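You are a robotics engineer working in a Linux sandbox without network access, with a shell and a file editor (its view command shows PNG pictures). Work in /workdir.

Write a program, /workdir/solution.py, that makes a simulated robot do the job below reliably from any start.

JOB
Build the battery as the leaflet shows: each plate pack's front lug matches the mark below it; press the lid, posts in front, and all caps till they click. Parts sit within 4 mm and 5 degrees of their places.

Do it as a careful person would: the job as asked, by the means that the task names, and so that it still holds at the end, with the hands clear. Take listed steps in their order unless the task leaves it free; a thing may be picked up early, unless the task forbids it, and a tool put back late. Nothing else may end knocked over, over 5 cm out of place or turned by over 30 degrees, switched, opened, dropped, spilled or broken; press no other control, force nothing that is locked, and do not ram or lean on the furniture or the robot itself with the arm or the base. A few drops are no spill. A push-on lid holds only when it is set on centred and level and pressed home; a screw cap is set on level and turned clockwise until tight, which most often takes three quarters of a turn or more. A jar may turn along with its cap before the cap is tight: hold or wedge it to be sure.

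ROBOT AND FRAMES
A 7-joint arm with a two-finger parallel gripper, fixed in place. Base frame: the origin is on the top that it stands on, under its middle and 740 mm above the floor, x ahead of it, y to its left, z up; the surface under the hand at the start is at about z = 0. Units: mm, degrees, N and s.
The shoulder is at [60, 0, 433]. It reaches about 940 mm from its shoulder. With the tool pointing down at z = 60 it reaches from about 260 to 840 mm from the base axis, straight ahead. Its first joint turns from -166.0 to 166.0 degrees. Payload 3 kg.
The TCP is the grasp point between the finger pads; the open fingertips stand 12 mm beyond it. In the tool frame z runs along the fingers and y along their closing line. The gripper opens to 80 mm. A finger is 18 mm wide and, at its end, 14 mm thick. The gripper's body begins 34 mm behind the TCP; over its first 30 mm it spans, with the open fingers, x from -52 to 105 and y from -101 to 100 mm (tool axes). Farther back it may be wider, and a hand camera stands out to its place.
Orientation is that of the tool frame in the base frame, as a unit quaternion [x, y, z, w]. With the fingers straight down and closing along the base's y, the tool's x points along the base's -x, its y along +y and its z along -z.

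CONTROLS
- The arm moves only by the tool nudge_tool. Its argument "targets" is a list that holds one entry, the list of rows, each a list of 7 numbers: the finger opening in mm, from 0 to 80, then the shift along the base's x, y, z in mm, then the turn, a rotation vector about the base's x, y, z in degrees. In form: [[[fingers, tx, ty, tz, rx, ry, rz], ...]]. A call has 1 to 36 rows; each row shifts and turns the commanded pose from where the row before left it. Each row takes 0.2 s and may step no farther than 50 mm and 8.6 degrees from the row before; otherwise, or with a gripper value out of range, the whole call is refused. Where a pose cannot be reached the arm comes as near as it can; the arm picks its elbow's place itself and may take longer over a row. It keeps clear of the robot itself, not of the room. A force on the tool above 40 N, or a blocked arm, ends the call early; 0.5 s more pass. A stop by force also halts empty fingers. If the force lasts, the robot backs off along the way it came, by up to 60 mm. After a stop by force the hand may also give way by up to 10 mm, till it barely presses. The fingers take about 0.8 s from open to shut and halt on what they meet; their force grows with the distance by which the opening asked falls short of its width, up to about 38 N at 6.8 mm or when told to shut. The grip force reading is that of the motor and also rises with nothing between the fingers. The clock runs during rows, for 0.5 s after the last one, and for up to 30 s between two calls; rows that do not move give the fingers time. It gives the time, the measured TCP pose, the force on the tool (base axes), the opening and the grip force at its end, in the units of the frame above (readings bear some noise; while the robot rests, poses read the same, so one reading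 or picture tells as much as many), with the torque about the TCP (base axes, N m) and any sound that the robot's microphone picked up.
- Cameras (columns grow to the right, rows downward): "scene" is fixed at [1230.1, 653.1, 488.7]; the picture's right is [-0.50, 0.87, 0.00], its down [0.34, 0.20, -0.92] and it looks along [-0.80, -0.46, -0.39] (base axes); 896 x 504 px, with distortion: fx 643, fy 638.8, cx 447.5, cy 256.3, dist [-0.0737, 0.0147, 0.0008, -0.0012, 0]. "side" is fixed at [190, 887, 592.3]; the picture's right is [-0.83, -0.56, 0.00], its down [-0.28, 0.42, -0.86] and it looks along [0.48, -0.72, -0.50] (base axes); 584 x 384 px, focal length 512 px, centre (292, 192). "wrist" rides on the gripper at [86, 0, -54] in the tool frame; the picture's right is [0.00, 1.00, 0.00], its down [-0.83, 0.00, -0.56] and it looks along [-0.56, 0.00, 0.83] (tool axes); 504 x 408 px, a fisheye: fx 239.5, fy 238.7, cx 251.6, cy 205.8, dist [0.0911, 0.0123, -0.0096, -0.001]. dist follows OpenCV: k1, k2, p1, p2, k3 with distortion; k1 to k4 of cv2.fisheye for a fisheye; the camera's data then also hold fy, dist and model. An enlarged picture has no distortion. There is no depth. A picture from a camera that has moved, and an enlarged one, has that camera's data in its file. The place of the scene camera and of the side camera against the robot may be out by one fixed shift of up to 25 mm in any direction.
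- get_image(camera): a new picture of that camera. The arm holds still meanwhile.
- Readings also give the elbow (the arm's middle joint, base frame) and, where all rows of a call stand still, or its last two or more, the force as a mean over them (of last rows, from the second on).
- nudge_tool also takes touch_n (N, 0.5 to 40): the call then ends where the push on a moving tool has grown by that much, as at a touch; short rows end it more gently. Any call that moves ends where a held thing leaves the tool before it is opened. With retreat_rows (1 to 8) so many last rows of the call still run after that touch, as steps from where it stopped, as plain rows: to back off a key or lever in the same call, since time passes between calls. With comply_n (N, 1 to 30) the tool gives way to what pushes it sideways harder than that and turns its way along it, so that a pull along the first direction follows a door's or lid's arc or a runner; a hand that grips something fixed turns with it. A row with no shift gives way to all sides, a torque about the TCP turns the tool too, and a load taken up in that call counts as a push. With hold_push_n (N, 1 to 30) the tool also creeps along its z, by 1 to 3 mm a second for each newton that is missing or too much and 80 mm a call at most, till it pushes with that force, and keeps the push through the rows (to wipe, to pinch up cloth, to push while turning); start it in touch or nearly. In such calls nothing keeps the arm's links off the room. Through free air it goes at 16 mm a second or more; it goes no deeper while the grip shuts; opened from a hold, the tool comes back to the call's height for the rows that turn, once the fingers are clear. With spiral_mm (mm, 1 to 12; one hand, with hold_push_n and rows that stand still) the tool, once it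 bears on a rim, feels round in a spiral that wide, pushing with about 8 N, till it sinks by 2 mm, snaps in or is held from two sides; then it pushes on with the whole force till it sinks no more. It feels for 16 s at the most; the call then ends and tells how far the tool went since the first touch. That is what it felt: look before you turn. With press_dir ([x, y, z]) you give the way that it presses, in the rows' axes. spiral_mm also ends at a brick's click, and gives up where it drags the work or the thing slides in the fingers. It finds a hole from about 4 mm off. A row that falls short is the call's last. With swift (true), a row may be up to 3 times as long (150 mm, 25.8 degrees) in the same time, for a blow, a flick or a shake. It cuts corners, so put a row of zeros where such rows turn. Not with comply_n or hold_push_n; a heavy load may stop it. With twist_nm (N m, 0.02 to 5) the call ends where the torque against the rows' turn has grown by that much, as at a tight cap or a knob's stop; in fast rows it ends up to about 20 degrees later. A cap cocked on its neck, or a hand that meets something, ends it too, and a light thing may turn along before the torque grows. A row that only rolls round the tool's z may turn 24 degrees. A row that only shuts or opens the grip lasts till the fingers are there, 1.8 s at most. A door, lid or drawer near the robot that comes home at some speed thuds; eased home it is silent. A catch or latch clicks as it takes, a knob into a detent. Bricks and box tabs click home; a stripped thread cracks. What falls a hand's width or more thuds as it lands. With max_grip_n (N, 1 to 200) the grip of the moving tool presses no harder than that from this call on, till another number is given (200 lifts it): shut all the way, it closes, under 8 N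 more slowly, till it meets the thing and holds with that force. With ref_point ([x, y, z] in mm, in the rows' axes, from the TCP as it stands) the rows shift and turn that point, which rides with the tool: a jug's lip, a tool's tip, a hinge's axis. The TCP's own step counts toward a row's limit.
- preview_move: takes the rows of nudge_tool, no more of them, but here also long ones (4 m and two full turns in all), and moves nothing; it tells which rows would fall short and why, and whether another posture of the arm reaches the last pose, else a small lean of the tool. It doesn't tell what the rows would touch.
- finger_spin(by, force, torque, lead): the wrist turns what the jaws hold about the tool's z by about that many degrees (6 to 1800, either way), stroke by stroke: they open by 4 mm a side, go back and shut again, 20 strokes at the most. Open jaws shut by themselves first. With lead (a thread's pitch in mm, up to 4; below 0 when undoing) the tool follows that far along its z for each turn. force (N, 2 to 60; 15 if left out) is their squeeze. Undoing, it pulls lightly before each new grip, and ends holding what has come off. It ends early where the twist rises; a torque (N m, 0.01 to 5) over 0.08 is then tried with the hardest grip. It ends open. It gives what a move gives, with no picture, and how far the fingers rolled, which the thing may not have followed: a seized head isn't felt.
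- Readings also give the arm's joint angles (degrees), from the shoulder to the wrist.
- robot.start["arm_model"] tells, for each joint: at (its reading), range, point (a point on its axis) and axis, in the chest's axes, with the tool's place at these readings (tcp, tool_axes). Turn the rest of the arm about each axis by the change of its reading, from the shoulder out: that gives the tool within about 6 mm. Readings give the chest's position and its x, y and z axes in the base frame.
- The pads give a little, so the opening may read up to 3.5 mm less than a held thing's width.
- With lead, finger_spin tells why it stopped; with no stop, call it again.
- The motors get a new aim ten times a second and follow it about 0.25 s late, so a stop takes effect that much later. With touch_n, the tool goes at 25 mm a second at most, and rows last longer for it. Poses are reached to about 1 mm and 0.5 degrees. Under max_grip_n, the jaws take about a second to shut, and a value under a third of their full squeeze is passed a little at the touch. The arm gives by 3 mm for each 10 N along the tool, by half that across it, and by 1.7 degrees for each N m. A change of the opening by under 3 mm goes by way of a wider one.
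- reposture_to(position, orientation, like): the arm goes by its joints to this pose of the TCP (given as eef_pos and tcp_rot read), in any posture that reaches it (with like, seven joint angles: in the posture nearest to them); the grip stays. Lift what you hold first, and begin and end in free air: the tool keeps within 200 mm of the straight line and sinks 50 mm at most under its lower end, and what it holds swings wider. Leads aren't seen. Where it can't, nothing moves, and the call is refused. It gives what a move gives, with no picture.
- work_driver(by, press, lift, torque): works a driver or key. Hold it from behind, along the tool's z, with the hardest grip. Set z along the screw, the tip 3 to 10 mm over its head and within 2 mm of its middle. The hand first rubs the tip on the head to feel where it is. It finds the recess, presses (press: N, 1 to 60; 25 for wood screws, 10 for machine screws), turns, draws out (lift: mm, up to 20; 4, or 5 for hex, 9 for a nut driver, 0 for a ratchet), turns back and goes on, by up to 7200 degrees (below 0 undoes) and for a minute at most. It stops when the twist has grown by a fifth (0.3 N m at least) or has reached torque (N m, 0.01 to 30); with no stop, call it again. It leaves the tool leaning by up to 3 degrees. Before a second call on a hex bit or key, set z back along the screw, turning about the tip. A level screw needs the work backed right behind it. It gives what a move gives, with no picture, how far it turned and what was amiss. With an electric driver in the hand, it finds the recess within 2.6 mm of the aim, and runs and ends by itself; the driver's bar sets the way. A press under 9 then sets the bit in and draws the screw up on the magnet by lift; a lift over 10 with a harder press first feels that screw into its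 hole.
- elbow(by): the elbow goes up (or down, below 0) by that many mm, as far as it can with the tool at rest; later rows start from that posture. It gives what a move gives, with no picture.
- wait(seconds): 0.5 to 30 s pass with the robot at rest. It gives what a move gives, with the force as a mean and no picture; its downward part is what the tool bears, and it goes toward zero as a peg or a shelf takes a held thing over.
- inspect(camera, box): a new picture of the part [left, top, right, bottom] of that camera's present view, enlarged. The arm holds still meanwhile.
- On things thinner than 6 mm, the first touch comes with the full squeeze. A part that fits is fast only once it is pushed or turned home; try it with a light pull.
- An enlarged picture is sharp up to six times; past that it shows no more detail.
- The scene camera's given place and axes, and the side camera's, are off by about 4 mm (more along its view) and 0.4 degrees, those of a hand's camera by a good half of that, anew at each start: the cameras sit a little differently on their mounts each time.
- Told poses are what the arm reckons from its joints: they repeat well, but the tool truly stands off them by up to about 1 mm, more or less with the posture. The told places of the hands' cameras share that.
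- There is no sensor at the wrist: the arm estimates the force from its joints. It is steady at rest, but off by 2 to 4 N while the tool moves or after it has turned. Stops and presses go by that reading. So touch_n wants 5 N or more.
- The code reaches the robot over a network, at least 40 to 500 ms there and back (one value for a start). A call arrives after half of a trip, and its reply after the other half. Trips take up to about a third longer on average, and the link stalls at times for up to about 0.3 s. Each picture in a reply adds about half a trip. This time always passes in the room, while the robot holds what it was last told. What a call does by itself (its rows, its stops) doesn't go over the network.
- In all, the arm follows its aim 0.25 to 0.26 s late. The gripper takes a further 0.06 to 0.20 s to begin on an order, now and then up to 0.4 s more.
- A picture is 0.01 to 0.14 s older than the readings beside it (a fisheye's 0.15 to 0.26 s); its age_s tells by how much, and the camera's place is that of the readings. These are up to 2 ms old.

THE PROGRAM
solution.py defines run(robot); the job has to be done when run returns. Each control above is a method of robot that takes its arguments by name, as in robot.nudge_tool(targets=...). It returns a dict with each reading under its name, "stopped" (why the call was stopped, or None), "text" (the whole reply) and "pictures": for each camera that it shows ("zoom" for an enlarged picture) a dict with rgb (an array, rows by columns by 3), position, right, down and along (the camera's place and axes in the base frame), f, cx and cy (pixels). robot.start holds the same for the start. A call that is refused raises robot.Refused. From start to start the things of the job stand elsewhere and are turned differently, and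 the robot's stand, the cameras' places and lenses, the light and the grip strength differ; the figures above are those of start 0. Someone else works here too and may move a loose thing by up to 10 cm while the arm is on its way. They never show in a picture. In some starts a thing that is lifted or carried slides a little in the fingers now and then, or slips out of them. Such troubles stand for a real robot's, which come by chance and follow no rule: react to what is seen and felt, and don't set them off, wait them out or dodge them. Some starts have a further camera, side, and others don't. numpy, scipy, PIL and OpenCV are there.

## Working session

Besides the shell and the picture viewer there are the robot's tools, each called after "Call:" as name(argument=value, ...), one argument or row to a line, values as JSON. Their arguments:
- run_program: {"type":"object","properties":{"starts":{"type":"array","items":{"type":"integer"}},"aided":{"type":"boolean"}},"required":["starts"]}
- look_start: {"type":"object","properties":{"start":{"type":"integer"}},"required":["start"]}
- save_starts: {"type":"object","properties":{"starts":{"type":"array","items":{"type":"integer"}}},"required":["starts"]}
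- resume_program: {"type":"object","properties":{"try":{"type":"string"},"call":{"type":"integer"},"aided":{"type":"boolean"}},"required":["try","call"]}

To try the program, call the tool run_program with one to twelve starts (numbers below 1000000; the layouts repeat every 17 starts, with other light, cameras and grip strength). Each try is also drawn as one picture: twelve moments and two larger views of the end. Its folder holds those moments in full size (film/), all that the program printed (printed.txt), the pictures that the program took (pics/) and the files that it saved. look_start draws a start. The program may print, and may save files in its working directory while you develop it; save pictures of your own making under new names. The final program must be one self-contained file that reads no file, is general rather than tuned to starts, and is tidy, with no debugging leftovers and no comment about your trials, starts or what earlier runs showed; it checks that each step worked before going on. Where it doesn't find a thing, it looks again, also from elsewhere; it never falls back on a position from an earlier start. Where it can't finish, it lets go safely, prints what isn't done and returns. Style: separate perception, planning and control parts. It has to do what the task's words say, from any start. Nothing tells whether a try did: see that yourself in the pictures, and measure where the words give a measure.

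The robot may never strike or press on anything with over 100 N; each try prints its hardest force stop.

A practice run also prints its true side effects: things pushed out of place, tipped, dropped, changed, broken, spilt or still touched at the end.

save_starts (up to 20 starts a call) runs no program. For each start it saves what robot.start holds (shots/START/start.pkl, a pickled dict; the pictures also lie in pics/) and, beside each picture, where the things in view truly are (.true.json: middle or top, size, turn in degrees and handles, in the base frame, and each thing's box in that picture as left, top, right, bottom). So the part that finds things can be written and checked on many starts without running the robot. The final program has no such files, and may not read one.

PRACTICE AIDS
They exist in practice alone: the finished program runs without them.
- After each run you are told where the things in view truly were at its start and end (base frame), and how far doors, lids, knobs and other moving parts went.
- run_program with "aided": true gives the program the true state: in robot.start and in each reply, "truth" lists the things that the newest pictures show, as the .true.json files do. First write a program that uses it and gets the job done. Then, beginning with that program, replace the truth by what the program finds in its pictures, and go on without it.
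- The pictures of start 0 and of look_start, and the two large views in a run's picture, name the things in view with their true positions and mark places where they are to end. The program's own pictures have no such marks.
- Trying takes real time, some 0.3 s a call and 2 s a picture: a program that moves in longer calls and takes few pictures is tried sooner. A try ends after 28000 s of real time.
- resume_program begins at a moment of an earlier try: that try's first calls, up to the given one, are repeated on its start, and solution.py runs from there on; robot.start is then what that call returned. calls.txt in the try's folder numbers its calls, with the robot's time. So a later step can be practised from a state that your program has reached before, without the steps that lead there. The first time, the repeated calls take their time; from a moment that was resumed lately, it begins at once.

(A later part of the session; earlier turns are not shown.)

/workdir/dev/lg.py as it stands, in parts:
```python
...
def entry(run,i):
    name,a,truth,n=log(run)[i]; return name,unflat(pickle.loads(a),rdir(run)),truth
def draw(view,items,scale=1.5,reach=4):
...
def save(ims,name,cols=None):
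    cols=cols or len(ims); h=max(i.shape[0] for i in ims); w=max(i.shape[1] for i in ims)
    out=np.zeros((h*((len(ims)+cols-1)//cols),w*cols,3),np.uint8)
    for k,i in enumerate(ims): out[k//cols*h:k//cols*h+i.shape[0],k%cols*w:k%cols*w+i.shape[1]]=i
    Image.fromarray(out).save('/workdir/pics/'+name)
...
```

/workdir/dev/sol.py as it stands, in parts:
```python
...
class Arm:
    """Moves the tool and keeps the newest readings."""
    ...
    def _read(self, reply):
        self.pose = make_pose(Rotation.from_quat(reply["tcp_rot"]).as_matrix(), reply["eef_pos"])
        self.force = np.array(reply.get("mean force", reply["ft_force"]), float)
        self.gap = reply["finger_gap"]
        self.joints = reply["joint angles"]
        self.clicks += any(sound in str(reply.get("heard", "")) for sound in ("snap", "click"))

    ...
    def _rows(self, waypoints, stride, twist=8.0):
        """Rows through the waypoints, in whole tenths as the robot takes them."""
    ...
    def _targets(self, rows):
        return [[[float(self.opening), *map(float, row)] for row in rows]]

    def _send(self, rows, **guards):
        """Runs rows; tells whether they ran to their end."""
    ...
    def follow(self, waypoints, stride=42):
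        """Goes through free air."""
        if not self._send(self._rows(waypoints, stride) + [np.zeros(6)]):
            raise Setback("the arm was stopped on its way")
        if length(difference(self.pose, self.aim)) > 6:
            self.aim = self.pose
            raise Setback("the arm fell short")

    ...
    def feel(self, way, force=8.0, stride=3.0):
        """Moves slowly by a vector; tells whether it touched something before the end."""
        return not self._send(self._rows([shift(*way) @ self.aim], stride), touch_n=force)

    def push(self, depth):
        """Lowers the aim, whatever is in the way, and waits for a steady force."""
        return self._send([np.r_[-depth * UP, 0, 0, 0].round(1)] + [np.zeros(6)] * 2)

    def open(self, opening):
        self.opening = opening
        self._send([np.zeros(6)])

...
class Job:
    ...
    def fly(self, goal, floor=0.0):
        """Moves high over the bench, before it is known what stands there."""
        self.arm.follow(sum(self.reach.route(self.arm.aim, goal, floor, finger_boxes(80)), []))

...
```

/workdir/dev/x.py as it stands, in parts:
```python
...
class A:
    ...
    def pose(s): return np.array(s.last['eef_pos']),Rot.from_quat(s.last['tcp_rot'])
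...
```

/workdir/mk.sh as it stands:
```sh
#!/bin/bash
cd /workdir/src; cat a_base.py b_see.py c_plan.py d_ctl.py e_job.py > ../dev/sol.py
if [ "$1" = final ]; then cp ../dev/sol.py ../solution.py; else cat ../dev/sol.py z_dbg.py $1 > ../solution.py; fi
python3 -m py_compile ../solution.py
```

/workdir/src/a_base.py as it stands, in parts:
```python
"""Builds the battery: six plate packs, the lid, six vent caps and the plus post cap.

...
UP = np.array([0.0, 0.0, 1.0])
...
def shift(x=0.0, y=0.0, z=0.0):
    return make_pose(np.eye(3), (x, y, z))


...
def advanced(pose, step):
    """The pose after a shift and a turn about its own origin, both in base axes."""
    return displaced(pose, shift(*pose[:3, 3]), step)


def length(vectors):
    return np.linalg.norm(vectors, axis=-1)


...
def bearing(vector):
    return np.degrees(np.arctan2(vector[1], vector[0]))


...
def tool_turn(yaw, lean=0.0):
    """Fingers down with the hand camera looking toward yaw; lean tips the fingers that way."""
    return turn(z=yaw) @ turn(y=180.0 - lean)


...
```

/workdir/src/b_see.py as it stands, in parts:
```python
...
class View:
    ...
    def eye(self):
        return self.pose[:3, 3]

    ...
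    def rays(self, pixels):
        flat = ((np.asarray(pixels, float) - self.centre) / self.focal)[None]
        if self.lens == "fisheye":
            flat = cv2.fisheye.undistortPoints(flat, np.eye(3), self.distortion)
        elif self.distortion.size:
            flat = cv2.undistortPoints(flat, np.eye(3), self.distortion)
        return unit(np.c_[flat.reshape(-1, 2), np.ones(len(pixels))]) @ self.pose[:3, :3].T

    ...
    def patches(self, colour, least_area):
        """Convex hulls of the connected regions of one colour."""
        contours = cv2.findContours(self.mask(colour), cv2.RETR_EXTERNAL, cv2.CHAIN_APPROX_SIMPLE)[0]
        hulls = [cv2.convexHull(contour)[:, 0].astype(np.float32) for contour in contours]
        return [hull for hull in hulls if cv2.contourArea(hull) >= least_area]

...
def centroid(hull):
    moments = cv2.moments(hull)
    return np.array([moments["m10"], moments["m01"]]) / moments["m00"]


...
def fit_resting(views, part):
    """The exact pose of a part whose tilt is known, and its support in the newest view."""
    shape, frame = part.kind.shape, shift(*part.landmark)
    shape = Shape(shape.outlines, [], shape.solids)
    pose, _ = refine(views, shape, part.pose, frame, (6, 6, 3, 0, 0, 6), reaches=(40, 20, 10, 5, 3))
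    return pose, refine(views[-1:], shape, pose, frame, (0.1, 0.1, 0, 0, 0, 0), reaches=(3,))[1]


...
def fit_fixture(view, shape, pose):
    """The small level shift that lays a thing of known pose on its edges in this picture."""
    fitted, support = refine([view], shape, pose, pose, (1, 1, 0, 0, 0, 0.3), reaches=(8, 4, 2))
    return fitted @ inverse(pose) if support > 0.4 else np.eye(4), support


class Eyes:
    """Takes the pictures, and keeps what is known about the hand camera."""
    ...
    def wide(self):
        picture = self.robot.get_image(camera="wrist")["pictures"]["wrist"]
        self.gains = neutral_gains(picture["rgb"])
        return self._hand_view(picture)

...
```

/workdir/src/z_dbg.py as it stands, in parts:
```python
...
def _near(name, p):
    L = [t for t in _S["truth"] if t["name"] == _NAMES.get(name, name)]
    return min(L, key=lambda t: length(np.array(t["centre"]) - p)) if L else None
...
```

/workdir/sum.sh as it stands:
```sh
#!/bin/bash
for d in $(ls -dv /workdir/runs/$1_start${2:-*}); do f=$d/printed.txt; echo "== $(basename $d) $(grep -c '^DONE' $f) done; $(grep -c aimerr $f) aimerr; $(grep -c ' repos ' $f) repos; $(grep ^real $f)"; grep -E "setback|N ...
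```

```bash
cd /workdir; for s in 7 10 9; do W=165 H=200 ./sum.sh 016 $s | sed -E 's/ true yaw.*//; s/\([0-9.]+s\) //; s/plate pack/pack/' | grep -v "setback: dropped" | tail -32; done; cat > src/x1.py <<'EOF'

def _run(robot):
    job = Job(robot); arm = job.arm
    def tell():
        job.eyes.wide(); t = _near("plate pack", np.array([490, 100, 10])); print("PACK", t, arm.pose[:3, 3], bearing(arm.pose[:, 0]))
    T = shift(490, 100, 60) @ tool_turn(90)
    job.fly(T, 250); arm.open(40); tell()
    arm.feel(-40 * UP); arm.push(1.5); tell()
    arm.feel(np.array([0, -25., 0]), 30); tell()
    arm._send(arm._rows([advanced(arm.aim, (0, 0, 0, 0, 0, 20))], 3, 3)); tell()
    arm.push(3)
    arm.feel(np.array([20, -10., 0]), 30); tell()
    arm.feel(40 * UP, 30); tell()
EOF
./mk.sh x1.py
```

```text
fit_fallen[124] @611 support 0.95 vent cap mid [427.6 -97.8 7.9] yaw -22.3 tilt 90.6 | ERR [-0.4 -0.8 -0.1]
CHOSE[125] vent cap at [139. -28. 8.] tilt 91 to 23 w26 p[ 0. 0. 13.] cost 134 take [380. 17. 82. -37. 4.] REST 90 [465. 16. -30. 19. 33.]
fit_fallen[129] @638 support 0.90 vent cap mid [525.3 13.2 7.6] yaw 61.8 tilt 88.9 | ERR [-0.7 -0.8 -0.4]
CHOSE[130] vent cap at [ 148. -176. 8.] tilt 89 to -73 w14.9 p[ 0. 0. 23.] cost 40 take [472. 16. 59. -44. 27.] seat [512. 150. 132. 28. 25.]
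setback: the vent cap does not go in
fit_fallen[141] @697 support 0.96 vent cap mid [523.1 13.1 7.4] yaw 1.4 tilt 89.6 | ERR [ 0.1 -0.9 0.4]
CHOSE[142] vent cap at [ 149. -174. 7.] tilt 90 to -134 w14.9 p[ 0. 0. 23.] cost 44 take [476. 16. -0. 0. 45.] seat [512. 149. 132. 33. 30.]
 #708 t1447.3 n36 [536.9, 14.5, 49.7] F[-0.2, 0.7, -0.5] g0.0/19.4 stopped in row 1: the held thing left the tool; 
setback: the arm was stopped on its way
fit_fallen[146] @735 support 0.99 vent cap mid [556. 14.3 13. ] yaw -170.1 tilt 180.0 | ERR [-0. -0.7 -0. ]
CHOSE[147] vent cap at [ 127. -198. 13.] tilt 180 to -125 w14.9 p[ 0. 0. 15.] cost 94 take [500. 19. -7. 6. 52.] REST 90 [459. 18. 0. -0. -15.]
fit_fallen[151] @762 support 0.97 vent cap mid [521.1 13.5 7.8] yaw 1.6 tilt 89.7 | ERR [ 0.1 -0.5 -0.2]
CHOSE[152] vent cap at [ 151. -173. 8.] tilt 90 to -133 w14.9 p[ 0. 0. 23.] cost 44 take [474. 16. -0. 0. 45.] seat [512. 149. 132. 33. 30.]
setback: the vent cap does not go in
fit_fallen[163] @822 support 0.98 vent cap mid [523.3 11.3 7.6] yaw 1.4 tilt 89.7 | ERR [ 0.3 -0.7 -0.4]
CHOSE[164] vent cap at [ 148. -173. 8.] tilt 90 to -134 w14.9 p[ 0. 0. 23.] cost 44 take [476. 16. 0. -0. 45.] seat [512. 149. 132. 33. 30.]
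setback: the vent cap does not go in
fit_fallen[175] @882 support 0.97 vent cap mid [523.2 14. 7.5] yaw -179.8 tilt 90.3 | ERR [0.2 0. 0.5]
CHOSE[176] vent cap at [ 150. -175. 7.] tilt 90 to -135 w14.9 p[ 0. 0. 23.] cost 44 take [476. 16. -1. 1. 45.] seat [512. 149. 132. 33. 30.]
setback: the vent cap does not go in
 #911 t1861.7 n6 [534.9, 14.2, 186.7] F[1.6, -3.2, -0.2] g0.0/17.6 stopped in row 1: the held thing left the tool; 
setback: the arm was stopped on its way
setback: the vent cap slipped out
fit_fallen[186] @938 support 1.00 vent cap mid [566.4 24.2 7.7] yaw -10.4 tilt 90.7 | ERR [ 0.4 -0.8 -0.3]
CHOSE[187] vent cap at [ 126. -213. 8.] tilt 91 to 35 w14.9 p[ 0. 0. 19.5] cost 54 take [500. 16. 167. -2. -8.] REST 90 [471. 15. 0. 0. 8.]
fit_fallen[191] @965 support 0.98 vent cap mid [524.3 13.2 7.7] yaw -177.6 tilt 90.2 | ERR [ 0.3 -0.8 0.7]
CHOSE[192] vent cap at [ 148. -175. 8.] tilt 90 to -133 w14.9 p[ 0. 0. 23.] cost 44 take [477. 16. 1. -1. 45.] seat [512. 149. 132. 33. 30.]
setback: the vent cap does not go in
fit_fallen[203] @1025 support 0.99 vent cap mid [523.1 13.3 7.7] yaw 1.5 tilt 89.4 | ERR [ 0.1 -0.7 0.7]
CHOSE[204] vent cap at [ 149. -175. 8.] tilt 89 to -134 w14.9 p[ 0. 0. 23.] cost 44 take [476. 16. -0. 0. 44.] seat [512. 149. 132. 33. 30.]
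setback: the vent cap could not be fitted in many tries
Not done, because the vent cap could not be fitted in many tries. Still to fit: 1 x vent cap, 1 x plus post cap.
fit_fallen[87] @417 support 0.96 vent cap mid [ 159.8 -285.1 22. ] yaw 0.0 tilt 0.0 | ERR [-0.2 -0.1 1. ]
setback: the vent cap is not where it was
fit_fallen[91] @441 support 0.92 vent cap mid [ 159.9 -285.3 22. ] yaw 0.0 tilt 0.0 | ERR [-0.1 -0.3 1. ]
setback: the vent cap is not where it was
fit_fallen[95] @465 support 0.96 vent cap mid [ 159.7 -285.3 22.1] yaw 0.0 tilt 0.0 | ERR [-0.3 -0.3 1.1]
setback: the vent cap is not where it was
fit_fallen[99] @488 support 0.91 vent cap mid [ 159.9 -285.5 22.2] yaw 0.0 tilt 0.0 | ERR [-0.1 -0.5 1.2]
setback: the vent cap is not where it was
fit_fallen[103] @510 support 0.90 vent cap mid [ 160.2 -285.1 21.9] yaw 0.0 tilt 0.0 | ERR [ 0.2 -0.1 0.9]
setback: the vent cap is not where it was
fit_fallen[107] @533 support 0.97 vent cap mid [ 159.9 -285.2 22.2] yaw 0.0 tilt 0.0 | ERR [-0.1 -0.2 1.2]
setback: the vent cap is not where it was
fit_fallen[111] @557 support 0.91 vent cap mid [ 160. -285.6 22.3] yaw 0.0 tilt 0.0 | ERR [ 0. -0.6 1.3]
setback: the vent cap is not where it was
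fit_fallen[115] @579 support 0.92 vent cap mid [ 160. -285.5 22.2] yaw 0.0 tilt 0.0 | ERR [ 0. -0.5 1.2]
setback: the vent cap is not where it was
fit_fallen[119] @601 support 0.85 vent cap mid [ 160.1 -285.5 21.7] yaw 0.0 tilt 0.0 | ERR [ 0.1 -0.5 0.7]
setback: the vent cap is not where it was
fit_fallen[123] @623 support 0.84 vent cap mid [ 160.5 -286.4 22.2] yaw 109.5 tilt 7.5 | ERR [ 0.5 -1.4 1.2]
CHOSE[124] vent cap at [224. -55. 22.] tilt 7 to 20 w14.9 p[ 0. 0. 19.5] cost 4 take [303. 35. 0. -0. 0.] seat [476. 148. -6. 1. 7.]
DROP vent cap at [115. -20. 180.]
fit_fallen[128] @653 support 0.99 vent cap mid [ 111.9 -365.9 8.2] yaw -179.4 tilt 89.7 | ERR [-0.1 0.1 0.2]
NOPLAN[129] vent cap at [144. -6. 8.] tilt 90 to 91
NOPLAN[135] vent cap at [144. -6. 8.] tilt 90 to 91
DROP vent cap at [137. -34. 181.]
fit_fallen[140] @702 support 0.89 vent cap mid [ 149.7 -389.5 8.5] yaw -91.3 tilt 87.6 | ERR [-0.3 0.5 0.5]
CHOSE[141] vent cap at [121. -44. 9.] tilt 88 to 179 w14.9 p[ 0. 0. 15.] cost 76 take [397. 16. -14. -2. -10.] REST 90 [444. 20. 0. 0. 15.]
fit_fallen[145] @729 support 0.91 vent cap mid [ 279.5 -385.5 8.7] yaw -60.5 tilt 89.7 | ERR [-0.5 -0.5 0.7]
NOPLAN[146] vent cap at [144. -6. 8.] tilt 90 to 91
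CHOSE[147] vent cap at [ 125. -174. 9.] tilt 90 to -150 w14.9 p[ 0. 0. 23.] cost 40 take [457. 17. -0. 0. 52.] seat [506. 150. 145. 21. 31.]
setback: the vent cap could not be fitted in many tries
Not done, because the vent cap could not be fitted in many tries. Still to fit: 3 x vent cap, 1 x plus post cap.
== 016_start9 14 done; 11 aimerr; 37 repos; real 988 cpu 78
DROP lid at [-200. -79. 171.]
fit_fallen[48] @172 support 0.92 lid mid [736.9 308.9 22.7] yaw -74.7 tilt 0.0 | ERR [0.9 0.9 0.7]
setback: the vent cap does not go in
fit_fallen[66] @255 support 0.83 vent cap mid [536.4 380.9 14.1] yaw 0.0 tilt 0.0 | ERR [ 0.4 -0.1 1.1]
DROP vent cap at [201. -51. 179.]
fit_fallen[76] @306 support 0.77 vent cap mid [365.2 252.2 18.2] yaw 0.0 tilt 0.0 | ERR [1.2 0.2 1.2]
setback: the vent cap does not go in
fit_fallen[88] @364 support 0.91 vent cap mid [311.4 380.7 14.6] yaw 0.0 tilt 0.0 | ERR [ 1.4 -0.3 1.6]
setback: the vent cap does not go in
fit_fallen[100] @421 support 0.85 vent cap mid [311.8 381.5 14.7] yaw 0.0 tilt 0.0 | ERR [0.8 0.5 1.7]
setback: the vent cap does not go in
fit_fallen[112] @478 support 0.91 vent cap mid [311.7 381.4 14.4] yaw 0.0 tilt 0.0 | ERR [ 0.7 -0.6 1.4]
setback: the vent cap does not go in
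fit_fallen[124] @535 support 0.96 vent cap mid [311.9 381.6 14.6] yaw 0.0 tilt 0.0 | ERR [ 0.9 -0.4 1.6]
DROP plus post cap at [ 94. -90. 177.]
fit_fallen[166] @683 support 1.00 plus post cap mid [447.6 348.2 13. ] yaw 0.0 tilt 0.0 | ERR [0.6 0.2 3. ]
 #694 t1065.5 n15 [602.2, 229.0, 185.2] F[-0.1, -0.5, -0.8] g0.0/28.5 stopped in row 14: the held thing left the tool; 
setback: the arm was stopped on its way
fit_fallen[171] @719 support 0.94 plus post cap mid [492.8 314.6 11.2] yaw -17.1 tilt 88.7 | ERR [0.8 0.6 1.2]
CHOSE[172] plus post cap at [ 68. -110. 11.] tilt 89 to 163 w20 p[ 0. 0. 10.] cost 40 take [536. 17. 217. -10. 11.] REST 90 [552. 15. 60. 0. -0.]
fit_fallen[176] @746 support 1.00 plus post cap mid [461.2 377.6 10. ] yaw -166.2 tilt 89.7 | ERR [1.2 0.6 0. ]
CHOSE[177] plus post cap at [ 99. -173. 10.] tilt 90 to 14 w18.9 p[ 0. 0. 13.] cost 44 take [546. 17. -30. -11. -19.] seat [611. 135. 66. -62. 27.]
```

Call:
resume_program(
  try="016_start8",
  call=173,
  aided=true,
)

```text
start 8: the program ran to its end; ended at 302 s after 0 calls; force stops 0; side effects: none; picture: runs/017_start8/film.png
truly, at the start (base frame, mm): plate pack middle [835.0, 105.0, 57.0], turned 180.0 degrees; plate pack middle [785.0, 105.0, 57.0], turned 180.0 degrees; plate pack middle [735.0, 105.0, 57.0], turned 180.0 degrees; plate pack middle [385.0, 105.0, 57.0], turned 0.0 degrees; plate pack middle [335.0, 105.0, 57.0], turned 0.0 degrees; plate pack middle [285.0, 105.0, 57.0], turned 0.0 degrees; battery lid middle [762.0, 355.0, 22.0], turned 116.0 degrees; vent cap middle [335.0, 260.0, 21.0], turned 180.0 degrees; vent cap middle [295.0, 260.0, 21.0], turned 180.0 degrees; vent cap middle [255.0, 260.0, 21.0], turned 180.0 degrees; vent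 cap middle [335.0, 220.0, 21.0], turned 180.0 degrees; vent cap middle [295.0, 220.0, 21.0], turned 180.0 degrees; vent cap middle [255.0, 220.0, 21.0], turned 180.0 degrees; plus post cap middle [426.0, 213.0, 10.0], turned 30.0 degrees; leaflet middle [540.0, -146.0, 133.0], turned -177.0 degrees
truly, at the end (base frame, mm): plate pack middle [622.0, 205.0, 63.0], turned -180.0 degrees; plate pack middle [573.0, 206.0, 63.0], turned 180.0 degrees; plate pack middle [524.0, 207.0, 63.0], turned 180.0 degrees; plate pack middle [490.0, 105.0, 10.0], turned 171.0 degrees; plate pack middle [335.0, 105.0, 57.0], turned 0.0 degrees; plate pack middle [285.0, 105.0, 57.0], turned 0.0 degrees; battery lid middle [762.0, 355.0, 22.0], turned 116.0 degrees; vent cap middle [335.0, 260.0, 21.0], turned 180.0 degrees; vent cap middle [295.0, 260.0, 21.0], turned 180.0 degrees; vent cap middle [255.0, 260.0, 21.0], turned 180.0 degrees; vent cap middle [335.0, 220.0, 21.0], turned 180.0 degrees; vent cap middle [295.0, 220.0, 21.0], turned 180.0 degrees; vent cap middle [255.0, 220.0, 21.0], turned 180.0 degrees; plus post cap middle [426.0, 213.0, 10.0], turned 30.0 degrees; battery case middle [560.0, 205.0, 52.0], turned -180.0 degrees; leaflet middle [540.0, -146.0, 133.0], turned -177.0 degrees
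```

```bash
cd /workdir; head -c 900 runs/017_start8/printed.txt; echo; awk '/CHOSE\[142\]/{f=1} f{print; n++} n>12{exit}' runs/016_start7/printed.txt | sed -E 's/ q\[[^]]*\] e\[[^]]*\]//' | cut -c1-200 | tail -5;  awk '/CHOSE\[152\]/{f=1} f{print; n++} n>26{exit}' runs/016_start7/printed.txt | sed -E 's/ e\[[^]]*\]//' | cut -c1-220
```

```text
CRASH Traceback (most recent call last):
  File "solution.py", line 1808, in run
    try: _run(_Robot(robot))
         ~~~~^^^^^^^^^^^^^^^
  File "solution.py", line 1813, in _run
    job = Job(robot); arm = job.arm
  File "solution.py", line 1775, in _jinit
    def _jinit(s, r): _ji(s, r); _S["job"] = s
                      ~~~^^^^^^
  File "solution.py", line 1340, in __init__
    self.eyes = Eyes(robot, self.arm)
                ~~~~^^^^^^^^^^^^^^^^^
  File "solution.py", line 750, in __init__
    self.wide_view = View(robot.start["pictures"]["wrist"])
                          ~~~~~~~~~~~~~~~~~~~~~~~^^^^^^^^^
KeyError: 'wrist'

real 0 cpu 1
                                                                                                                                                                                                                                                      
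  #706 t1444.2 nudge n1 [536.5, 14.1, 17.1] F[1.1, 0.8, -0.2] g13.9/25.3   
  #707 t1446.4 nudge n7 [536.4, 14.2, 49.1] F[-2.2, -0.6, -2.8] g0.0/19.6   
  #708 t1447.3 nudge n36 [536.9, 14.5, 49.7] F[-0.2, 0.7, -0.5] g0.0/19.4  stopped in row 1: the held thing left the tool; the commanded pose is now the measured one 
setback: the arm was stopped on its way
  #709 t1448.7 nudge n3 [535.9, 14.5, 48.6] F[-0.5, 0.9, -1.8] g0.0/19.3   
CHOSE[152] (6s) vent cap at [ 151. -173.    8.] tilt 90 to -133 w14.9 p[ 0.  0. 23.] cost 44 take [474.  16.  -0.   0.  45.] seat [512. 149. 132.  33.  30.]
  #764 t1568.1 nudge n25 [534.4, 13.6, 214.0] F[-0.3, 2.5, -0.2] g79.6/0.1 q[24, 35, -25, 105, 11, 88, -9]   
  #765 t1569.8 repos n0 [533.9, 14.0, 214.2] F[-1.1, 1.9, -1.9] g79.6/0.0 q[4, 32, -2, 105, 1, 86, 0]   
fit_resting[153] @766 (0.0s) views 1 support 0.82 vent cap mid [521.1  13.8   8.9] yaw 2.1 tilt 89.7 | ERR [ 0.1 -0.2  0.9] true yaw -88.0 tilt 90
  #767 t1572.6 nudge n7 [533.7, 14.3, 49.6] F[-1.8, 1.0, -0.3] g25.1/0.1 q[3, 53, -2, 98, 1, 73, -1]   
fit_resting[154] @768 (0.1s) views 2 support 0.98 vent cap mid [521.   13.8   9.3] yaw 2.2 tilt 89.7 | ERR [ 0.  -0.2  1.3] true yaw -88.0 tilt 90
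  #769 t1574.6 nudge n4 [533.6, 14.4, 33.4] F[-0.6, 1.8, 0.6] g25.1/0.1 q[3, 55, -2, 97, 1, 72, -1]   
  #770 t1576.7 nudge n6 [534.3, 14.3, 18.6] F[-0.2, -0.3, 1.1] g25.1/0.0 q[3, 57, -1, 95, 1, 71, -1]   
  #771 t1577.8 nudge n1 [534.3, 14.3, 18.6] F[-0.5, -0.5, 1.2] g13.4/25.0 q[3, 57, -1, 95, 1, 71, -1]   
  #772 t1580.0 nudge n7 [533.7, 14.6, 50.1] F[-0.1, -1.5, -2.0] g13.4/24.8 q[3, 53, -2, 98, 1, 73, -1] held [ 1.9 -0.1 17.5] tilt 90  
  #773 t1588.1 nudge n36 [500.5, -244.8, 212.4] F[-0.6, 1.8, -2.8] g13.4/25.4 q[-48, 32, 11, 107, 18, 78, -148] held [ 1.3 -0.  17.5] tilt 4  
  #774 t1589.5 nudge n3 [497.2, -253.2, 185.7] F[-1.9, 1.0, -3.2] g13.4/24.9 q[-50, 36, 12, 107, 18, 75, -153] held [ 1.5  0.2 17.9] tilt 0  
fit_held[155] @775 (0.1s) support 0.96 slide [-2.47  0.46  2.93 -0.08 -3.48  0.08] vent cap mid [ 493.1 -239.9  172.6] yaw 105.3 tilt 3.6 | ERR [-0.9  2.1  0.6] true yaw 83.0 tilt 0
fit_fixture[156] @775 (0.0s) support 0.74 moved [0.2  0.83 0.5 ]
  #776 t1591.5 nudge n3 [518.4, -236.2, 185.0] F[-1.7, 1.1, -4.3] g13.4/25.1 q[-47, 35, 12, 108, 18, 71, -151] held [ 1.4 -0.4 17.4] tilt 4  
  #777 t1593.1 nudge n4 [518.4, -235.8, 163.6] F[-1.6, 2.2, -1.5] g13.4/25.5 q[-47, 37, 12, 107, 18, 69, -152] held [ 1.4 -0.3 16.9] tilt 4  
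  #778 t1594.8 nudge n6 [518.9, -236.4, 159.6] F[-0.4, -0.9, 0.8] g13.4/24.9 q[-47, 38, 12, 107, 18, 69, -152] held [ 0.9  0.1 17.3] tilt 4 stopped in row 4: TOUCH 
  #779 t1596.9 nudge n7 [498.1, -256.7, 185.4] F[0.7, 0.0, -1.2] g13.4/25.2 q[-49, 34, 11, 109, 17, 72, -153] held [ 1.4 -0.4 16.6] tilt 4  
fit_held[157] @780 (0.0s) support 0.96 slide [-0.83 -0.34  0.31  0.02  3.4  -0.01] vent cap mid [ 494.7 -244.2  171.1] yaw 105.2 tilt 3.4 | ERR [-1.3  2.8 -0.9] true yaw 83.0 tilt 4
fit_fixture[158] @780 (0.0s) support 0.77 moved [ 0.6  -0.02  0.3 ]
  #781 t1598.9 nudge n3 [518.4, -237.5, 185.6] F[-0.9, -1.8, -1.7] g13.4/25.0 q[-48, 37, 13, 105, 19, 75, -151] held [ 2.  -0.4 17.2] tilt 0  
  #782 t1600.5 nudge n4 [518.7, -237.9, 163.3] F[-0.2, 0.0, -1.4] g13.4/25.7 q[-48, 39, 13, 104, 19, 73, -152] held [ 1.4 -0.2 17.3] tilt 0  
  #783 t1602.0 nudge n6 [519.2, -238.3, 159.0] F[2.3, -0.3, 3.0] g13.4/25.2 q[-48, 40, 13, 104, 19, 73, -152] held [ 0.8  0.1 17.5] tilt 0 stopped in row 4: TOUCH 
  #784 t1604.2 nudge n7 [497.9, -257.9, 185.4] F[0.8, 0.9, -0.2] g13.4/24.6 q[-50, 36, 12, 106, 18, 76, -153] held [ 1.5 -0.1 17.5] tilt 0  
fit_held[159] @785 (0.0s) support 0.98 slide [ 1.22  0.06 -0.19  0.04 -3.47 -0.04] vent cap mid [ 494.2 -244.8  172. ] yaw 105.5 tilt 3.5 | ERR [-0.8  2.2  0. ] true yaw 83.0 tilt 0
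fit_fixture[160] @785 (0.0s) support 0.93 moved [0.43 0.48 0.35]
  #786 t1606.1 nudge n3 [518.3, -236.2, 185.4] F[0.1, -2.6, 1.0] g13.4/24.9 q[-47, 35, 13, 108, 18, 71, -151] held [ 1.  -0.4 17. ] tilt 4  
```

```bash
cd /workdir; grep -E "calibrate" runs/016_start{9,10,7}/printed.txt | cut -c1-200; awk '/fit_held.* lid /{f=1} f{print; n++} n>42{exit}' runs/016_start9/printed.txt | sed -E 's/ q\[[^]]*\] e\[[^]]*\]//; s/ true yaw.*//' | cut -c1-180 | grep -v "g2[45]"; awk '/fit_fallen\[87\]/{f=1} f{print; n++} n>5{exit}' runs/016_start10/printed.txt | cut -c1-200
```

```text
runs/016_start9/printed.txt:calibrate[4] @13 (0.3s) case [560.96 205.06  96.  ] yaw 0.08 mount [ 0.82 -0.86  1.77 -0.33 -0.03 -0.04] support 0.94
runs/016_start10/printed.txt:calibrate[4] @13 (0.3s) case [ 104.95 -510.13   96.  ] yaw 89.79 mount [-0.99  0.51 -0.4   0.04  0.14  0.11] support 0.89
runs/016_start7/printed.txt:calibrate[4] @13 (0.3s) case [ 505.62 -215.79   96.  ] yaw 135.08 mount [ 1.92  1.51 -1.38 -0.07 -0.12 -0.33] support 0.98
fit_held[52] @184 (0.0s) support 0.87 slide [-0.05 -0.12 -0.05 -0.12 -1.11  0.17] lid mid [606.2 204.7 150. ] yaw -180.0 tilt 0.9 | ERR [ 0.2 -0.3 -0. ]
fit_fixture[53] @184 (0.0s) support 1.00 moved [-0.38 -0.1   0.11]
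  #185 t303.5 nudge n5 [559.9, 204.7, 171.4] F[1.3, 2.5, -2.7] g27.8/38.8 held [-0.4  0.5 22.4] tilt 1  
  #186 t305.1 nudge n5 [559.8, 204.8, 143.5] F[1.7, 3.1, -1.8] g27.8/39.4 held [-0.5  0.4 21.5] tilt 1  
  #187 t306.9 nudge n5 [560.5, 205.1, 135.4] F[-0.2, -0.9, -0.6] g27.8/38.9 held [-0.7 -0.1 22.4] tilt 1 stopped in row 5: TOUCH 
  #188 t308.0 nudge n3 [560.5, 205.4, 134.9] F[-1.7, -1.8, 3.9] g27.8/38.8 held [-0.5 -0.4 21.9] tilt 0  
  #189 t309.1 nudge n3 [560.4, 205.4, 134.8] F[-1.4, -2.0, 6.6] g27.8/39.0 held [-0.6 -0.4 21.8] tilt 0  
   aimerr [ 0.2  0.3  3.4  0.1 -0.8 -0.3]
  #190 t310.3 nudge n3 [560.5, 205.5, 134.6] F[-3.0, -3.0, 11.2] g27.8/39.1 held [-0.5 -0.5 21.6] tilt 0  
  #191 t311.5 nudge n3 [560.9, 205.2, 134.2] F[-4.5, -3.7, 15.6] g27.8/38.9 held [-0.2  0.9 22.2] tilt 0  
  #192 t312.6 nudge n3 [560.2, 205.1, 133.4] F[-10.7, -5.1, 21.9] g27.8/39.2 held [-0.9 -0.1 21.4] tilt 0  {'heard': 'snap'}
  #193 t313.8 nudge n3 [560.1, 205.1, 133.4] F[-2.2, -1.8, 3.3] g27.8/38.9   
  #194 t315.6 nudge n1 [560.1, 205.1, 133.4] F[-0.2, -1.2, -0.6] g37.7/0.0   
  #195 t317.4 nudge n6 [560.2, 205.0, 158.0] F[0.2, -0.5, -1.1] g37.7/0.1   
DONE lid
  #196 t321.6 nudge n10 [521.6, 307.7, 315.9] F[0.2, 1.3, -0.2] g37.7/0.1   
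  #197 t323.0 nudge n1 [521.6, 307.6, 315.9] F[0.3, 1.4, -0.3] g80.0/0.1   
  #199 t325.9 nudge n11 [590.0, 163.6, 315.1] F[-0.7, -0.8, 0.1] g80.0/0.1   
fit_resting[54] @200 (0.4s) views 2 support 0.72 lid mid [561.8 205.2 112.4] yaw 179.9 tilt 0.0 | ERR [1.8 0.2 0.4]
CHOSE[55] (0s) vent cap at [224. -15.  21.] tilt 0 to 0 w14.9 p[ 0.   0.  19.5] cost 0 take [353.  34.   7.   0.  -0.] seat [485. 148.   5.   0.  -0.]
  #202 t329.6 nudge n12 [336.5, 219.9, 194.0] F[1.4, -1.2, 0.3] g80.0/0.1   
fit_resting[56] @203 (0.0s) views 1 support 0.93 vent cap mid [336.  219.7  22.9] yaw 50.1 tilt 0.0 | ERR [ 1.  -0.3  1.9]
fit_resting[57] @205 (0.0s) views 2 support 1.00 vent cap mid [337.1 220.9  19.4] yaw 72.8 tilt 0.0 | ERR [ 2.1  0.9 -1.6]
  #208 t335.6 nudge n1 [336.9, 221.1, 31.9] F[-2.1, 1.0, 1.0] g13.6/39.2   
  #209 t337.6 nudge n7 [337.1, 220.7, 63.9] F[0.1, 2.6, -0.8] g13.9/38.6 held [ 1.6 -0.4 10.9] tilt 0  
  #210 t340.8 nudge n13 [499.8, 177.1, 184.2] F[0.7, 3.4, -1.4] g13.9/39.2 held [ 2.1 -0.  11.2] tilt 0  
fit_held[58] @211 (0.0s) support 1.00 slide [ 2.96 -0.44 -2.58 -0.   -0.02 -0.  ] vent cap mid [497.3 175.1 174.3] yaw 30.4 tilt 0.2 | ERR [-0.7 -0.9  1.3]
fit_fixture[59] @211 (0.0s) support 0.74 moved [ 0.18  0.44 -0.2 ]
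  #212 t342.3 nudge n4 [502.0, 207.9, 183.8] F[0.0, 1.9, -1.3] g13.9/38.6 held [ 2.2  0.2 10.8] tilt 0  
  #213 t343.8 nudge n5 [502.5, 207.7, 159.1] F[0.2, 3.1, 0.1] g13.9/39.2 held [ 1.6  0.1 11.1] tilt 0  
  #214 t345.1 nudge n6 [502.6, 207.4, 156.1] F[-0.5, -1.4, 0.7] g13.9/39.0 held [ 1.6  0.4 11.1] tilt 0 stopped in row 4: TOUCH 
  #215 t347.1 nudge n7 [502.2, 179.0, 181.9] F[0.0, 0.7, -2.1] g13.9/39.0 held [ 2.4  0.2 10.9] tilt 0  
fit_held[60] @216 (0.0s) support 1.00 slide [ 0.26  0.14  0.   -0.02 -0.56  0.  ] vent cap mid [499.5 177.1 172. ] yaw 29.8 tilt 0.6 | ERR [-0.5 -0.9  1. ]
fit_fixture[61] @216 (0.0s) support 0.76 moved [ 0.32  0.5  -0.22]
  #217 t348.4 nudge n3 [502.7, 208.1, 181.3] F[-0.3, -0.5, -1.1] g13.9/39.3 held [ 1.9 -0.1 11.3] tilt 1  
  #218 t349.8 nudge n4 [503.1, 207.3, 159.3] F[-2.2, -0.1, -0.4] g13.9/39.0 held [ 2.4 -0.1 11.3] tilt 1  
  #219 t351.1 nudge n6 [502.0, 206.9, 154.4] F[-0.1, -0.8, 1.1] g13.9/39.1 held [ 2.1  0.2 10.4] tilt 1 stopped in row 4: TOUCH 
  #220 t353.1 nudge n7 [502.8, 179.1, 182.4] F[3.3, 0.2, -1.7] g13.9/39.2 held [ 2.  -0.1 10.4] tilt 1  
fit_held[62] @221 (0.0s) support 1.00 slide [ 0.16 -0.08 -0.26  0.02 -0.05 -0.  ] vent cap mid [499.9 177.  172.8] yaw 29.7 tilt 0.1 | ERR [-1.1 -1.   0.8]
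fit_fixture[63] @221 (0.0s) support 0.73 moved [ 0.25  0.41 -0.24]
fit_fallen[87] @417 (2.2s) support 0.96 vent cap mid [ 159.8 -285.1   22. ] yaw 0.0 tilt 0.0 | ERR [-0.2 -0.1  1. ] true yaw 90.0 tilt 0
CHOSE[88] (0s) vent cap at [225. -54.  22.] tilt 0 to 0 w14.9 p[ 0.   0.  19.5] cost 0 take [302.  34.  -4.  -0.  -0.] seat [476. 148.  -6.  -0.  -0.]
  #419 t711.8 nudge n25 [169.7, -314.1, 211.0] F[-0.8, -0.6, -0.1] g79.9/0.0 q[-83, -6, 14, 168, 5, 18, 0] e[85, -39, 756]   
  #420 t713.0 repos n0 [169.9, -313.9, 211.0] F[-0.6, -0.6, 1.3] g79.9/0.1 q[-73, -6, 2, 168, 1, 18, 3] e[77, -42, 756]   
fit_resting[89] @421 (0.0s) views 1 support 0.00 vent cap mid [ 161.8 -292.    -3.4] yaw -81.7 tilt 0.0 | ERR [  1.8  -7.  -24.4] true yaw 90.0 tilt 0
setback: the vent cap is not where it was
```

```bash
cd /workdir; cat > dev/t1.py <<'EOF'
from lg import *
n,(view,shape,pose),t=entry((16,9),59)
m,s=fit_fixture(view,shape,pose)
ims=[draw(view,[(shape,m@pose)],1.1)]
n,(views,part),t=entry((16,9),57); pose,s=fit_resting(views,part); ims.append(draw(views[1],[(part.kind.shape,pose)],0.8))
n,(views,part),t=entry((16,10),89); ims.append(draw(views[0],[(part.kind.shape,part.pose)],0.8))
save(ims,'v1.png')
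EOF
cd dev; python3 t1.py
```

```text
(no output)
```

View /workdir/pics/v1.png

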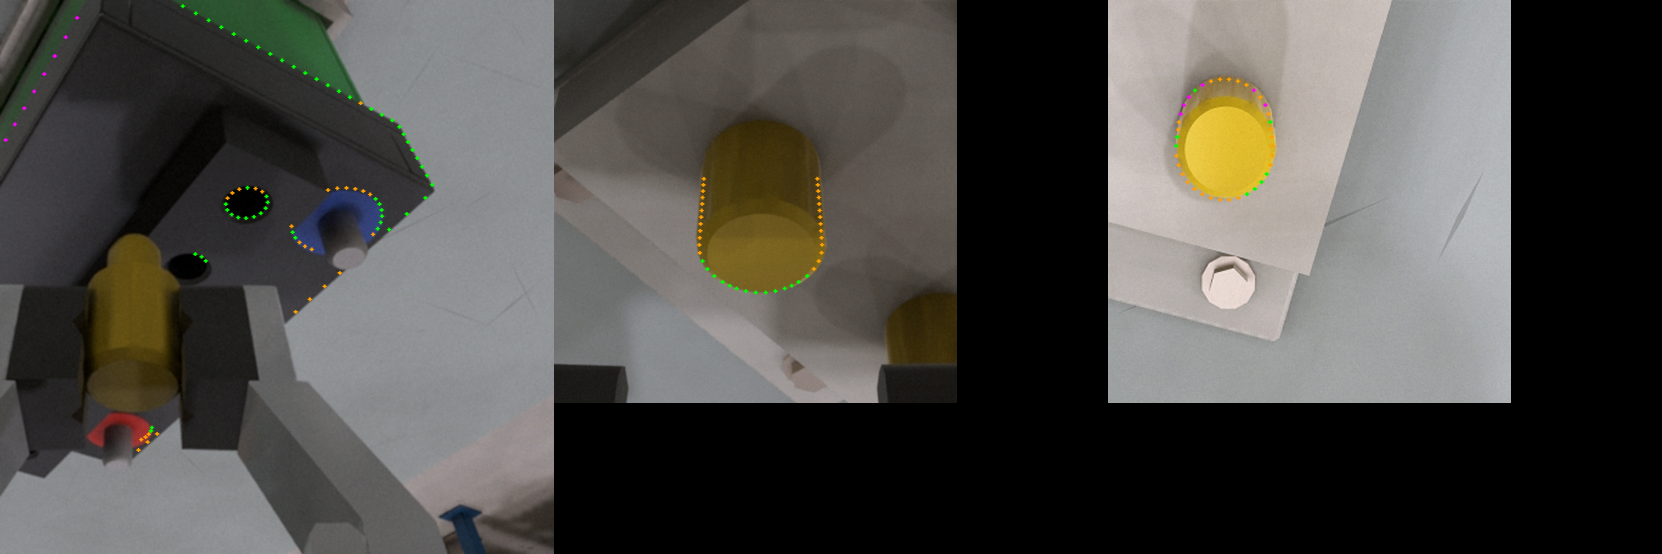

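```bash
cd /workdir; cat > src/x1.py <<'EOF'

def _run(robot):
    robot.start = {**robot.wait(seconds=0.5), "pictures": robot.get_image(camera="wrist")["pictures"]}
    arm = Arm(robot); eyes = Eyes(robot, arm)
    if arm.gap < 30:
        arm.opening = 0
        r = robot.nudge_tool(targets=arm._targets([np.zeros(6)] * 3), hold_push_n=10, spiral_mm=4, press_dir=[0, 0, -1]); print(r["text"][:900]); arm._read(r); arm.aim = arm.pose
        eyes.wide(); print(_near("vent cap", arm.pose[:3, 3]))
        for _ in range(3): arm.push(2)
        eyes.wide(); print(_near("vent cap", arm.pose[:3, 3]))
        return
    def tell():
        eyes.wide(); t = _near("plate pack", np.array([490, 100, 10])); print("PACK", t["centre"], t["yaw"], t.get("size"), arm.pose[:3, 3], bearing(arm.pose[:, 0]))
    T = shift(490, 100, 60) @ tool_turn(90)
    arm.follow([shift(z=180) @ T, T]); arm.open(40); tell()
    arm.feel(-40 * UP); arm.push(1.5); tell()
    arm.feel(np.array([0, -25., 0]), 30); tell()
    arm._send(arm._rows([advanced(arm.aim, (0, 0, 0, 0, 0, 20))], 3, 3)); tell()
    arm.push(3)
    arm.feel(np.array([20, -10., 0]), 30); tell()
    arm.feel(40 * UP, 30); tell()
EOF
./mk.sh x1.py
```

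```text
(no output)
```

Call:
resume_program(
  try="016_start8",
  call=173,
  aided=true,
)

```text
start 8: the program ran to its end; ended at 323 s after 17 calls; force stops 0; side effects: none; picture: runs/018_start8/film.png
truly, at the start (base frame, mm): plate pack middle [835.0, 105.0, 57.0], turned 180.0 degrees; plate pack middle [785.0, 105.0, 57.0], turned 180.0 degrees; plate pack middle [735.0, 105.0, 57.0], turned 180.0 degrees; plate pack middle [385.0, 105.0, 57.0], turned 0.0 degrees; plate pack middle [335.0, 105.0, 57.0], turned 0.0 degrees; plate pack middle [285.0, 105.0, 57.0], turned 0.0 degrees; battery lid middle [762.0, 355.0, 22.0], turned 116.0 degrees; vent cap middle [335.0, 260.0, 21.0], turned 180.0 degrees; vent cap middle [295.0, 260.0, 21.0], turned 180.0 degrees; vent cap middle [255.0, 260.0, 21.0], turned 180.0 degrees; vent cap middle [335.0, 220.0, 21.0], turned 180.0 degrees; vent cap middle [295.0, 220.0, 21.0], turned 180.0 degrees; vent cap middle [255.0, 220.0, 21.0], turned 180.0 degrees; plus post cap middle [426.0, 213.0, 10.0], turned 30.0 degrees; leaflet middle [540.0, -146.0, 133.0], turned -177.0 degrees
truly, at the end (base frame, mm): plate pack middle [622.0, 205.0, 63.0], turned -180.0 degrees; plate pack middle [573.0, 206.0, 63.0], turned 180.0 degrees; plate pack middle [524.0, 207.0, 63.0], turned 180.0 degrees; plate pack middle [505.0, 92.0, 10.0], turned 180.0 degrees; plate pack middle [335.0, 105.0, 57.0], turned 0.0 degrees; plate pack middle [285.0, 105.0, 57.0], turned 0.0 degrees; battery lid middle [762.0, 355.0, 22.0], turned 116.0 degrees; vent cap middle [335.0, 260.0, 21.0], turned 180.0 degrees; vent cap middle [295.0, 260.0, 21.0], turned 180.0 degrees; vent cap middle [255.0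, 260.0, 21.0], turned 180.0 degrees; vent cap middle [335.0, 220.0, 21.0], turned 180.0 degrees; vent cap middle [295.0, 220.0, 21.0], turned 180.0 degrees; vent cap middle [255.0, 220.0, 21.0], turned 180.0 degrees; plus post cap middle [426.0, 213.0, 10.0], turned 30.0 degrees; battery case middle [560.0, 205.0, 52.0], turned -180.0 degrees; leaflet middle [540.0, -146.0, 133.0], turned -177.0 degrees
```

Call:
resume_program(
  try="016_start9",
  call=214,
  aided=true,
)

```text
start 9: the program ran to its end; ended at 353 s after 8 calls; force stops 0; side effects: build vent is still touched; picture: runs/019_start9/film.png
truly, at the start (base frame, mm): plate pack middle [835.0, 105.0, 57.0], turned 180.0 degrees; plate pack middle [785.0, 105.0, 57.0], turned 180.0 degrees; plate pack middle [735.0, 105.0, 57.0], turned 180.0 degrees; plate pack middle [385.0, 105.0, 57.0], turned 0.0 degrees; plate pack middle [335.0, 105.0, 57.0], turned 0.0 degrees; plate pack middle [285.0, 105.0, 57.0], turned 0.0 degrees; battery lid middle [810.0, 343.0, 22.0], turned -27.0 degrees; vent cap middle [335.0, 260.0, 21.0], turned 180.0 degrees; vent cap middle [295.0, 260.0, 21.0], turned 180.0 degrees; vent cap middle [255.0, 260.0, 21.0], turned 180.0 degrees; vent cap middle [335.0, 220.0, 21.0], turned 180.0 degrees; vent cap middle [295.0, 220.0, 21.0], turned 180.0 degrees; vent cap middle [255.0, 220.0, 21.0], turned 180.0 degrees; plus post cap middle [404.0, 312.0, 10.0], turned 151.0 degrees; battery case middle [560.0, 205.0, 52.0], turned 180.0 degrees
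truly, at the end (base frame, mm): plate pack middle [622.0, 206.0, 62.0], turned 180.0 degrees; plate pack middle [573.0, 205.0, 62.0], turned 180.0 degrees; plate pack middle [524.0, 206.0, 62.0], turned 180.0 degrees; plate pack middle [500.0, 206.0, 62.0], turned 0.0 degrees; plate pack middle [549.0, 206.0, 62.0], turned 0.0 degrees; plate pack middle [597.0, 206.0, 62.0], turned 0.0 degrees; battery lid middle [560.0, 205.0, 112.0], turned 180.0 degrees; vent cap middle [335.0, 260.0, 21.0], turned 180.0 degrees; vent cap middle [295.0, 260.0, 21.0], turned 180.0 degrees; vent cap middle [255.0, 260.0, 21.0], turned 180.0 degrees; vent cap middle [499.0, 205.0, 136.0], turned 136.0 degrees; vent cap middle [295.0, 220.0, 21.0], turned 180.0 degrees; vent cap middle [255.0, 220.0, 21.0], turned 180.0 degrees; plus post cap middle [404.0, 312.0, 10.0], turned 151.0 degrees; battery case middle [560.0, 205.0, 52.0], turned 180.0 degrees; leaflet middle [497.0, -84.0, 133.0], turned -178.0 degrees
```

```bash
cd /workdir; cat runs/018*/printed.txt runs/019*/printed.txt | sed -E 's/ q\[[^]]*\] e\[[^]]*\]//; s/ +$//' | cut -c1-330 | grep -v "^chest\|^elbow\|^joint\|^moment\|^tcp_rot"
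```

```text
  #1 t303.0 wait n0 [607.8, 121.8, 205.8] F[-1.2, 0.2, -0.2] g79.9/0.0
  #3 t306.4 nudge n14 [489.8, 100.6, 60.1] F[-0.3, 0.6, -0.1] g79.9/0.1
  #4 t307.6 nudge n1 [489.8, 100.5, 60.0] F[-0.4, 0.8, -0.4] g39.8/0.0
PACK [490.0, 105.0, 10.0] 171.0 [20.0, 78.0, 101.0] [489.8 100.5  60. ] -89.83809128109914
  #6 t310.8 nudge n14 [491.6, 100.3, 32.3] F[-1.8, -0.6, 1.1] g39.8/0.0  stopped in row 13: TOUCH
   aimerr [1.6 0.3 0.  0.1 0.3 0.2]
  #7 t312.0 nudge n3 [490.6, 100.2, 32.5] F[-1.1, -1.7, 1.4] g39.8/0.0
PACK [490.0, 105.0, 10.0] 170.0 [20.0, 78.0, 101.0] [490.6 100.2  32.5] -89.91918859849746
  #9 t314.4 nudge n9 [490.1, 75.5, 32.3] F[0.8, 3.9, 5.8] g39.8/0.1
PACK [491.0, 99.0, 10.0] 138.0 [20.0, 78.0, 101.0] [490.1  75.5  32.3] -89.67601127006024
  #11 t316.5 nudge n7 [490.7, 75.1, 32.2] F[-0.9, -1.2, 8.6] g39.8/0.1
PACK [491.0, 99.0, 10.0] 150.0 [20.0, 78.0, 101.0] [490.7  75.1  32.2] -70.0495068447659
  #13 t317.7 nudge n3 [490.7, 75.1, 32.2] F[-2.8, -0.1, 14.2] g39.8/0.0
  #14 t319.9 nudge n8 [510.1, 66.3, 32.1] F[-4.2, 2.1, 11.9] g40.1/0.9
PACK [505.0, 92.0, 10.0] 134.0 [20.0, 78.0, 101.0] [510.1  66.3  32.1] -69.95589795909795
  #16 t323.3 nudge n14 [510.4, 65.5, 67.4] F[0.3, 0.5, -0.6] g39.8/0.1
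PACK [505.0, 92.0, 10.0] 180.0 [20.0, 78.0, 101.0] [510.4  65.5  67.4] -70.05006004939003
real 15 cpu 1

  #1 t346.2 wait n0 [502.4, 207.4, 155.9] F[-0.3, -1.6, 0.2] g13.9/39.1
  #3 t348.9 nudge n3 [500.7, 206.0, 147.4] F[0.4, 0.3, 0.1] g13.9/38.7  stopped in row 3: it sank and bears again, or is held from two sides; the commanded pose is now the measured one {'the tool went since the first touch': [-1.2, -0.9, -7.1], 'heard': 'snap'}
time: 348.9
eef_pos: [500.7, 206.0, 147.4]
ft_force: [0.4, 0.3, 0.1]
mean force: [-1.67, -1.75, 5.01]
finger_gap: 13.9
grasp_force: 38.7
the tool went since the first touch: [-1.2, -0.9, -7.1]
heard: snap
stopped in row 3: it sank and bears again, or is held from two sides; the commanded pose is now the measured one
{'name': 'vent cap', 'centre': [499.0, 205.0, 136.0], 'size': [15.0, 15.0, 26.0], 'yaw': 136.0, 'tilt': 0, 'foot_top_z': [123.0, 149.0]}
  #5 t350.1 nudge n3 [500.7, 206.0, 147.3] F[-1.7, -0.3, 5.3] g13.9/39.1
  #6 t351.3 nudge n3 [500.7, 206.1, 147.3] F[-3.5, -1.0, 10.5] g13.9/38.7
  #7 t352.4 nudge n3 [500.7, 206.1, 147.3] F[-5.3, -2.0, 15.6] g13.9/39.0
{'name': 'vent cap', 'centre': [499.0, 205.0, 136.0], 'size': [15.0, 15.0, 26.0], 'yaw': 136.0, 'tilt': 0, 'foot_top_z': [123.0, 149.0]}
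real 9 cpu 1
```

```bash
cd /workdir; cat > src/x1.py <<'EOF'

def _run(robot):
    robot.start = {**robot.wait(seconds=0.5), "pictures": robot.get_image(camera="wrist")["pictures"]}
    arm = Arm(robot); eyes = Eyes(robot, arm)
    V = shift(500, 130, 200) @ tool_turn(90)
    def tell():
        arm.follow([shift(z=30) @ arm.pose, V]); v = eyes.wide(); t = _near("plate pack", np.array([490, 100, 10])); P = []
        for c in ("red", "blue"):
            R = v.rays([centroid(h) for h in v.patches(c, 5)]); Q = v.eye + R * ((12 - v.eye[2]) / R[:, 2:]); P.append(Q[length(Q - t["centre"]).argmin()])
        print("PACK", t["centre"], bearing(P[1] - P[0]).round(1)); return t["centre"]
    c = tell()
    for gap, move in ((60, (0, -30, 0, 0, 0, 0)), (60, (0, 0, 0, 0, 0, 25)), (1, (25, 0, 0, 0, 0, 0)), (1, (0, 0, 0, 0, 0, -25)), (40, (-20, 0, 0, 0, 0, -25))):
        T = shift(*c[:2], 45) @ tool_turn(90)
        arm.open(gap); arm.follow([T])
        arm.feel(-20 * UP); arm.push(8)
        arm._send(arm._rows([advanced(arm.aim, move)], 4, 3))
        c = tell()
EOF
./mk.sh x1.py
```

```text
(no output)
```

Call:
resume_program(
  try="016_start8",
  call=173,
  aided=true,
)

```text
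start 8: the program ran to its end; ended at 355 s after 39 calls; force stops 0; side effects: none; picture: runs/020_start8/film.png
truly, at the start (base frame, mm): plate pack middle [835.0, 105.0, 57.0], turned 180.0 degrees; plate pack middle [785.0, 105.0, 57.0], turned 180.0 degrees; plate pack middle [735.0, 105.0, 57.0], turned 180.0 degrees; plate pack middle [385.0, 105.0, 57.0], turned 0.0 degrees; plate pack middle [335.0, 105.0, 57.0], turned 0.0 degrees; plate pack middle [285.0, 105.0, 57.0], turned 0.0 degrees; battery lid middle [762.0, 355.0, 22.0], turned 116.0 degrees; vent cap middle [335.0, 260.0, 21.0], turned 180.0 degrees; vent cap middle [295.0, 260.0, 21.0], turned 180.0 degrees; vent cap middle [255.0, 260.0, 21.0], turned 180.0 degrees; vent cap middle [335.0, 220.0, 21.0], turned 180.0 degrees; vent cap middle [295.0, 220.0, 21.0], turned 180.0 degrees; vent cap middle [255.0, 220.0, 21.0], turned 180.0 degrees; plus post cap middle [426.0, 213.0, 10.0], turned 30.0 degrees; leaflet middle [540.0, -146.0, 133.0], turned -177.0 degrees
truly, at the end (base frame, mm): plate pack middle [622.0, 205.0, 63.0], turned -180.0 degrees; plate pack middle [573.0, 206.0, 63.0], turned 180.0 degrees; plate pack middle [524.0, 207.0, 63.0], turned 180.0 degrees; plate pack middle [513.0, 74.0, 10.0], turned 179.0 degrees; plate pack middle [335.0, 105.0, 57.0], turned 0.0 degrees; plate pack middle [285.0, 105.0, 57.0], turned 0.0 degrees; battery lid middle [762.0, 355.0, 22.0], turned 116.0 degrees; vent cap middle [335.0, 260.0, 21.0], turned 180.0 degrees; vent cap middle [295.0, 260.0, 21.0], turned 180.0 degrees; vent cap middle [255.0, 260.0, 21.0], turned 180.0 degrees; vent cap middle [335.0, 220.0, 21.0], turned 180.0 degrees; vent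 cap middle [295.0, 220.0, 21.0], turned 180.0 degrees; vent cap middle [255.0, 220.0, 21.0], turned 180.0 degrees; plus post cap middle [426.0, 213.0, 10.0], turned 30.0 degrees; battery case middle [560.0, 205.0, 52.0], turned -180.0 degrees; leaflet middle [540.0, -146.0, 133.0], turned -177.0 degrees
```

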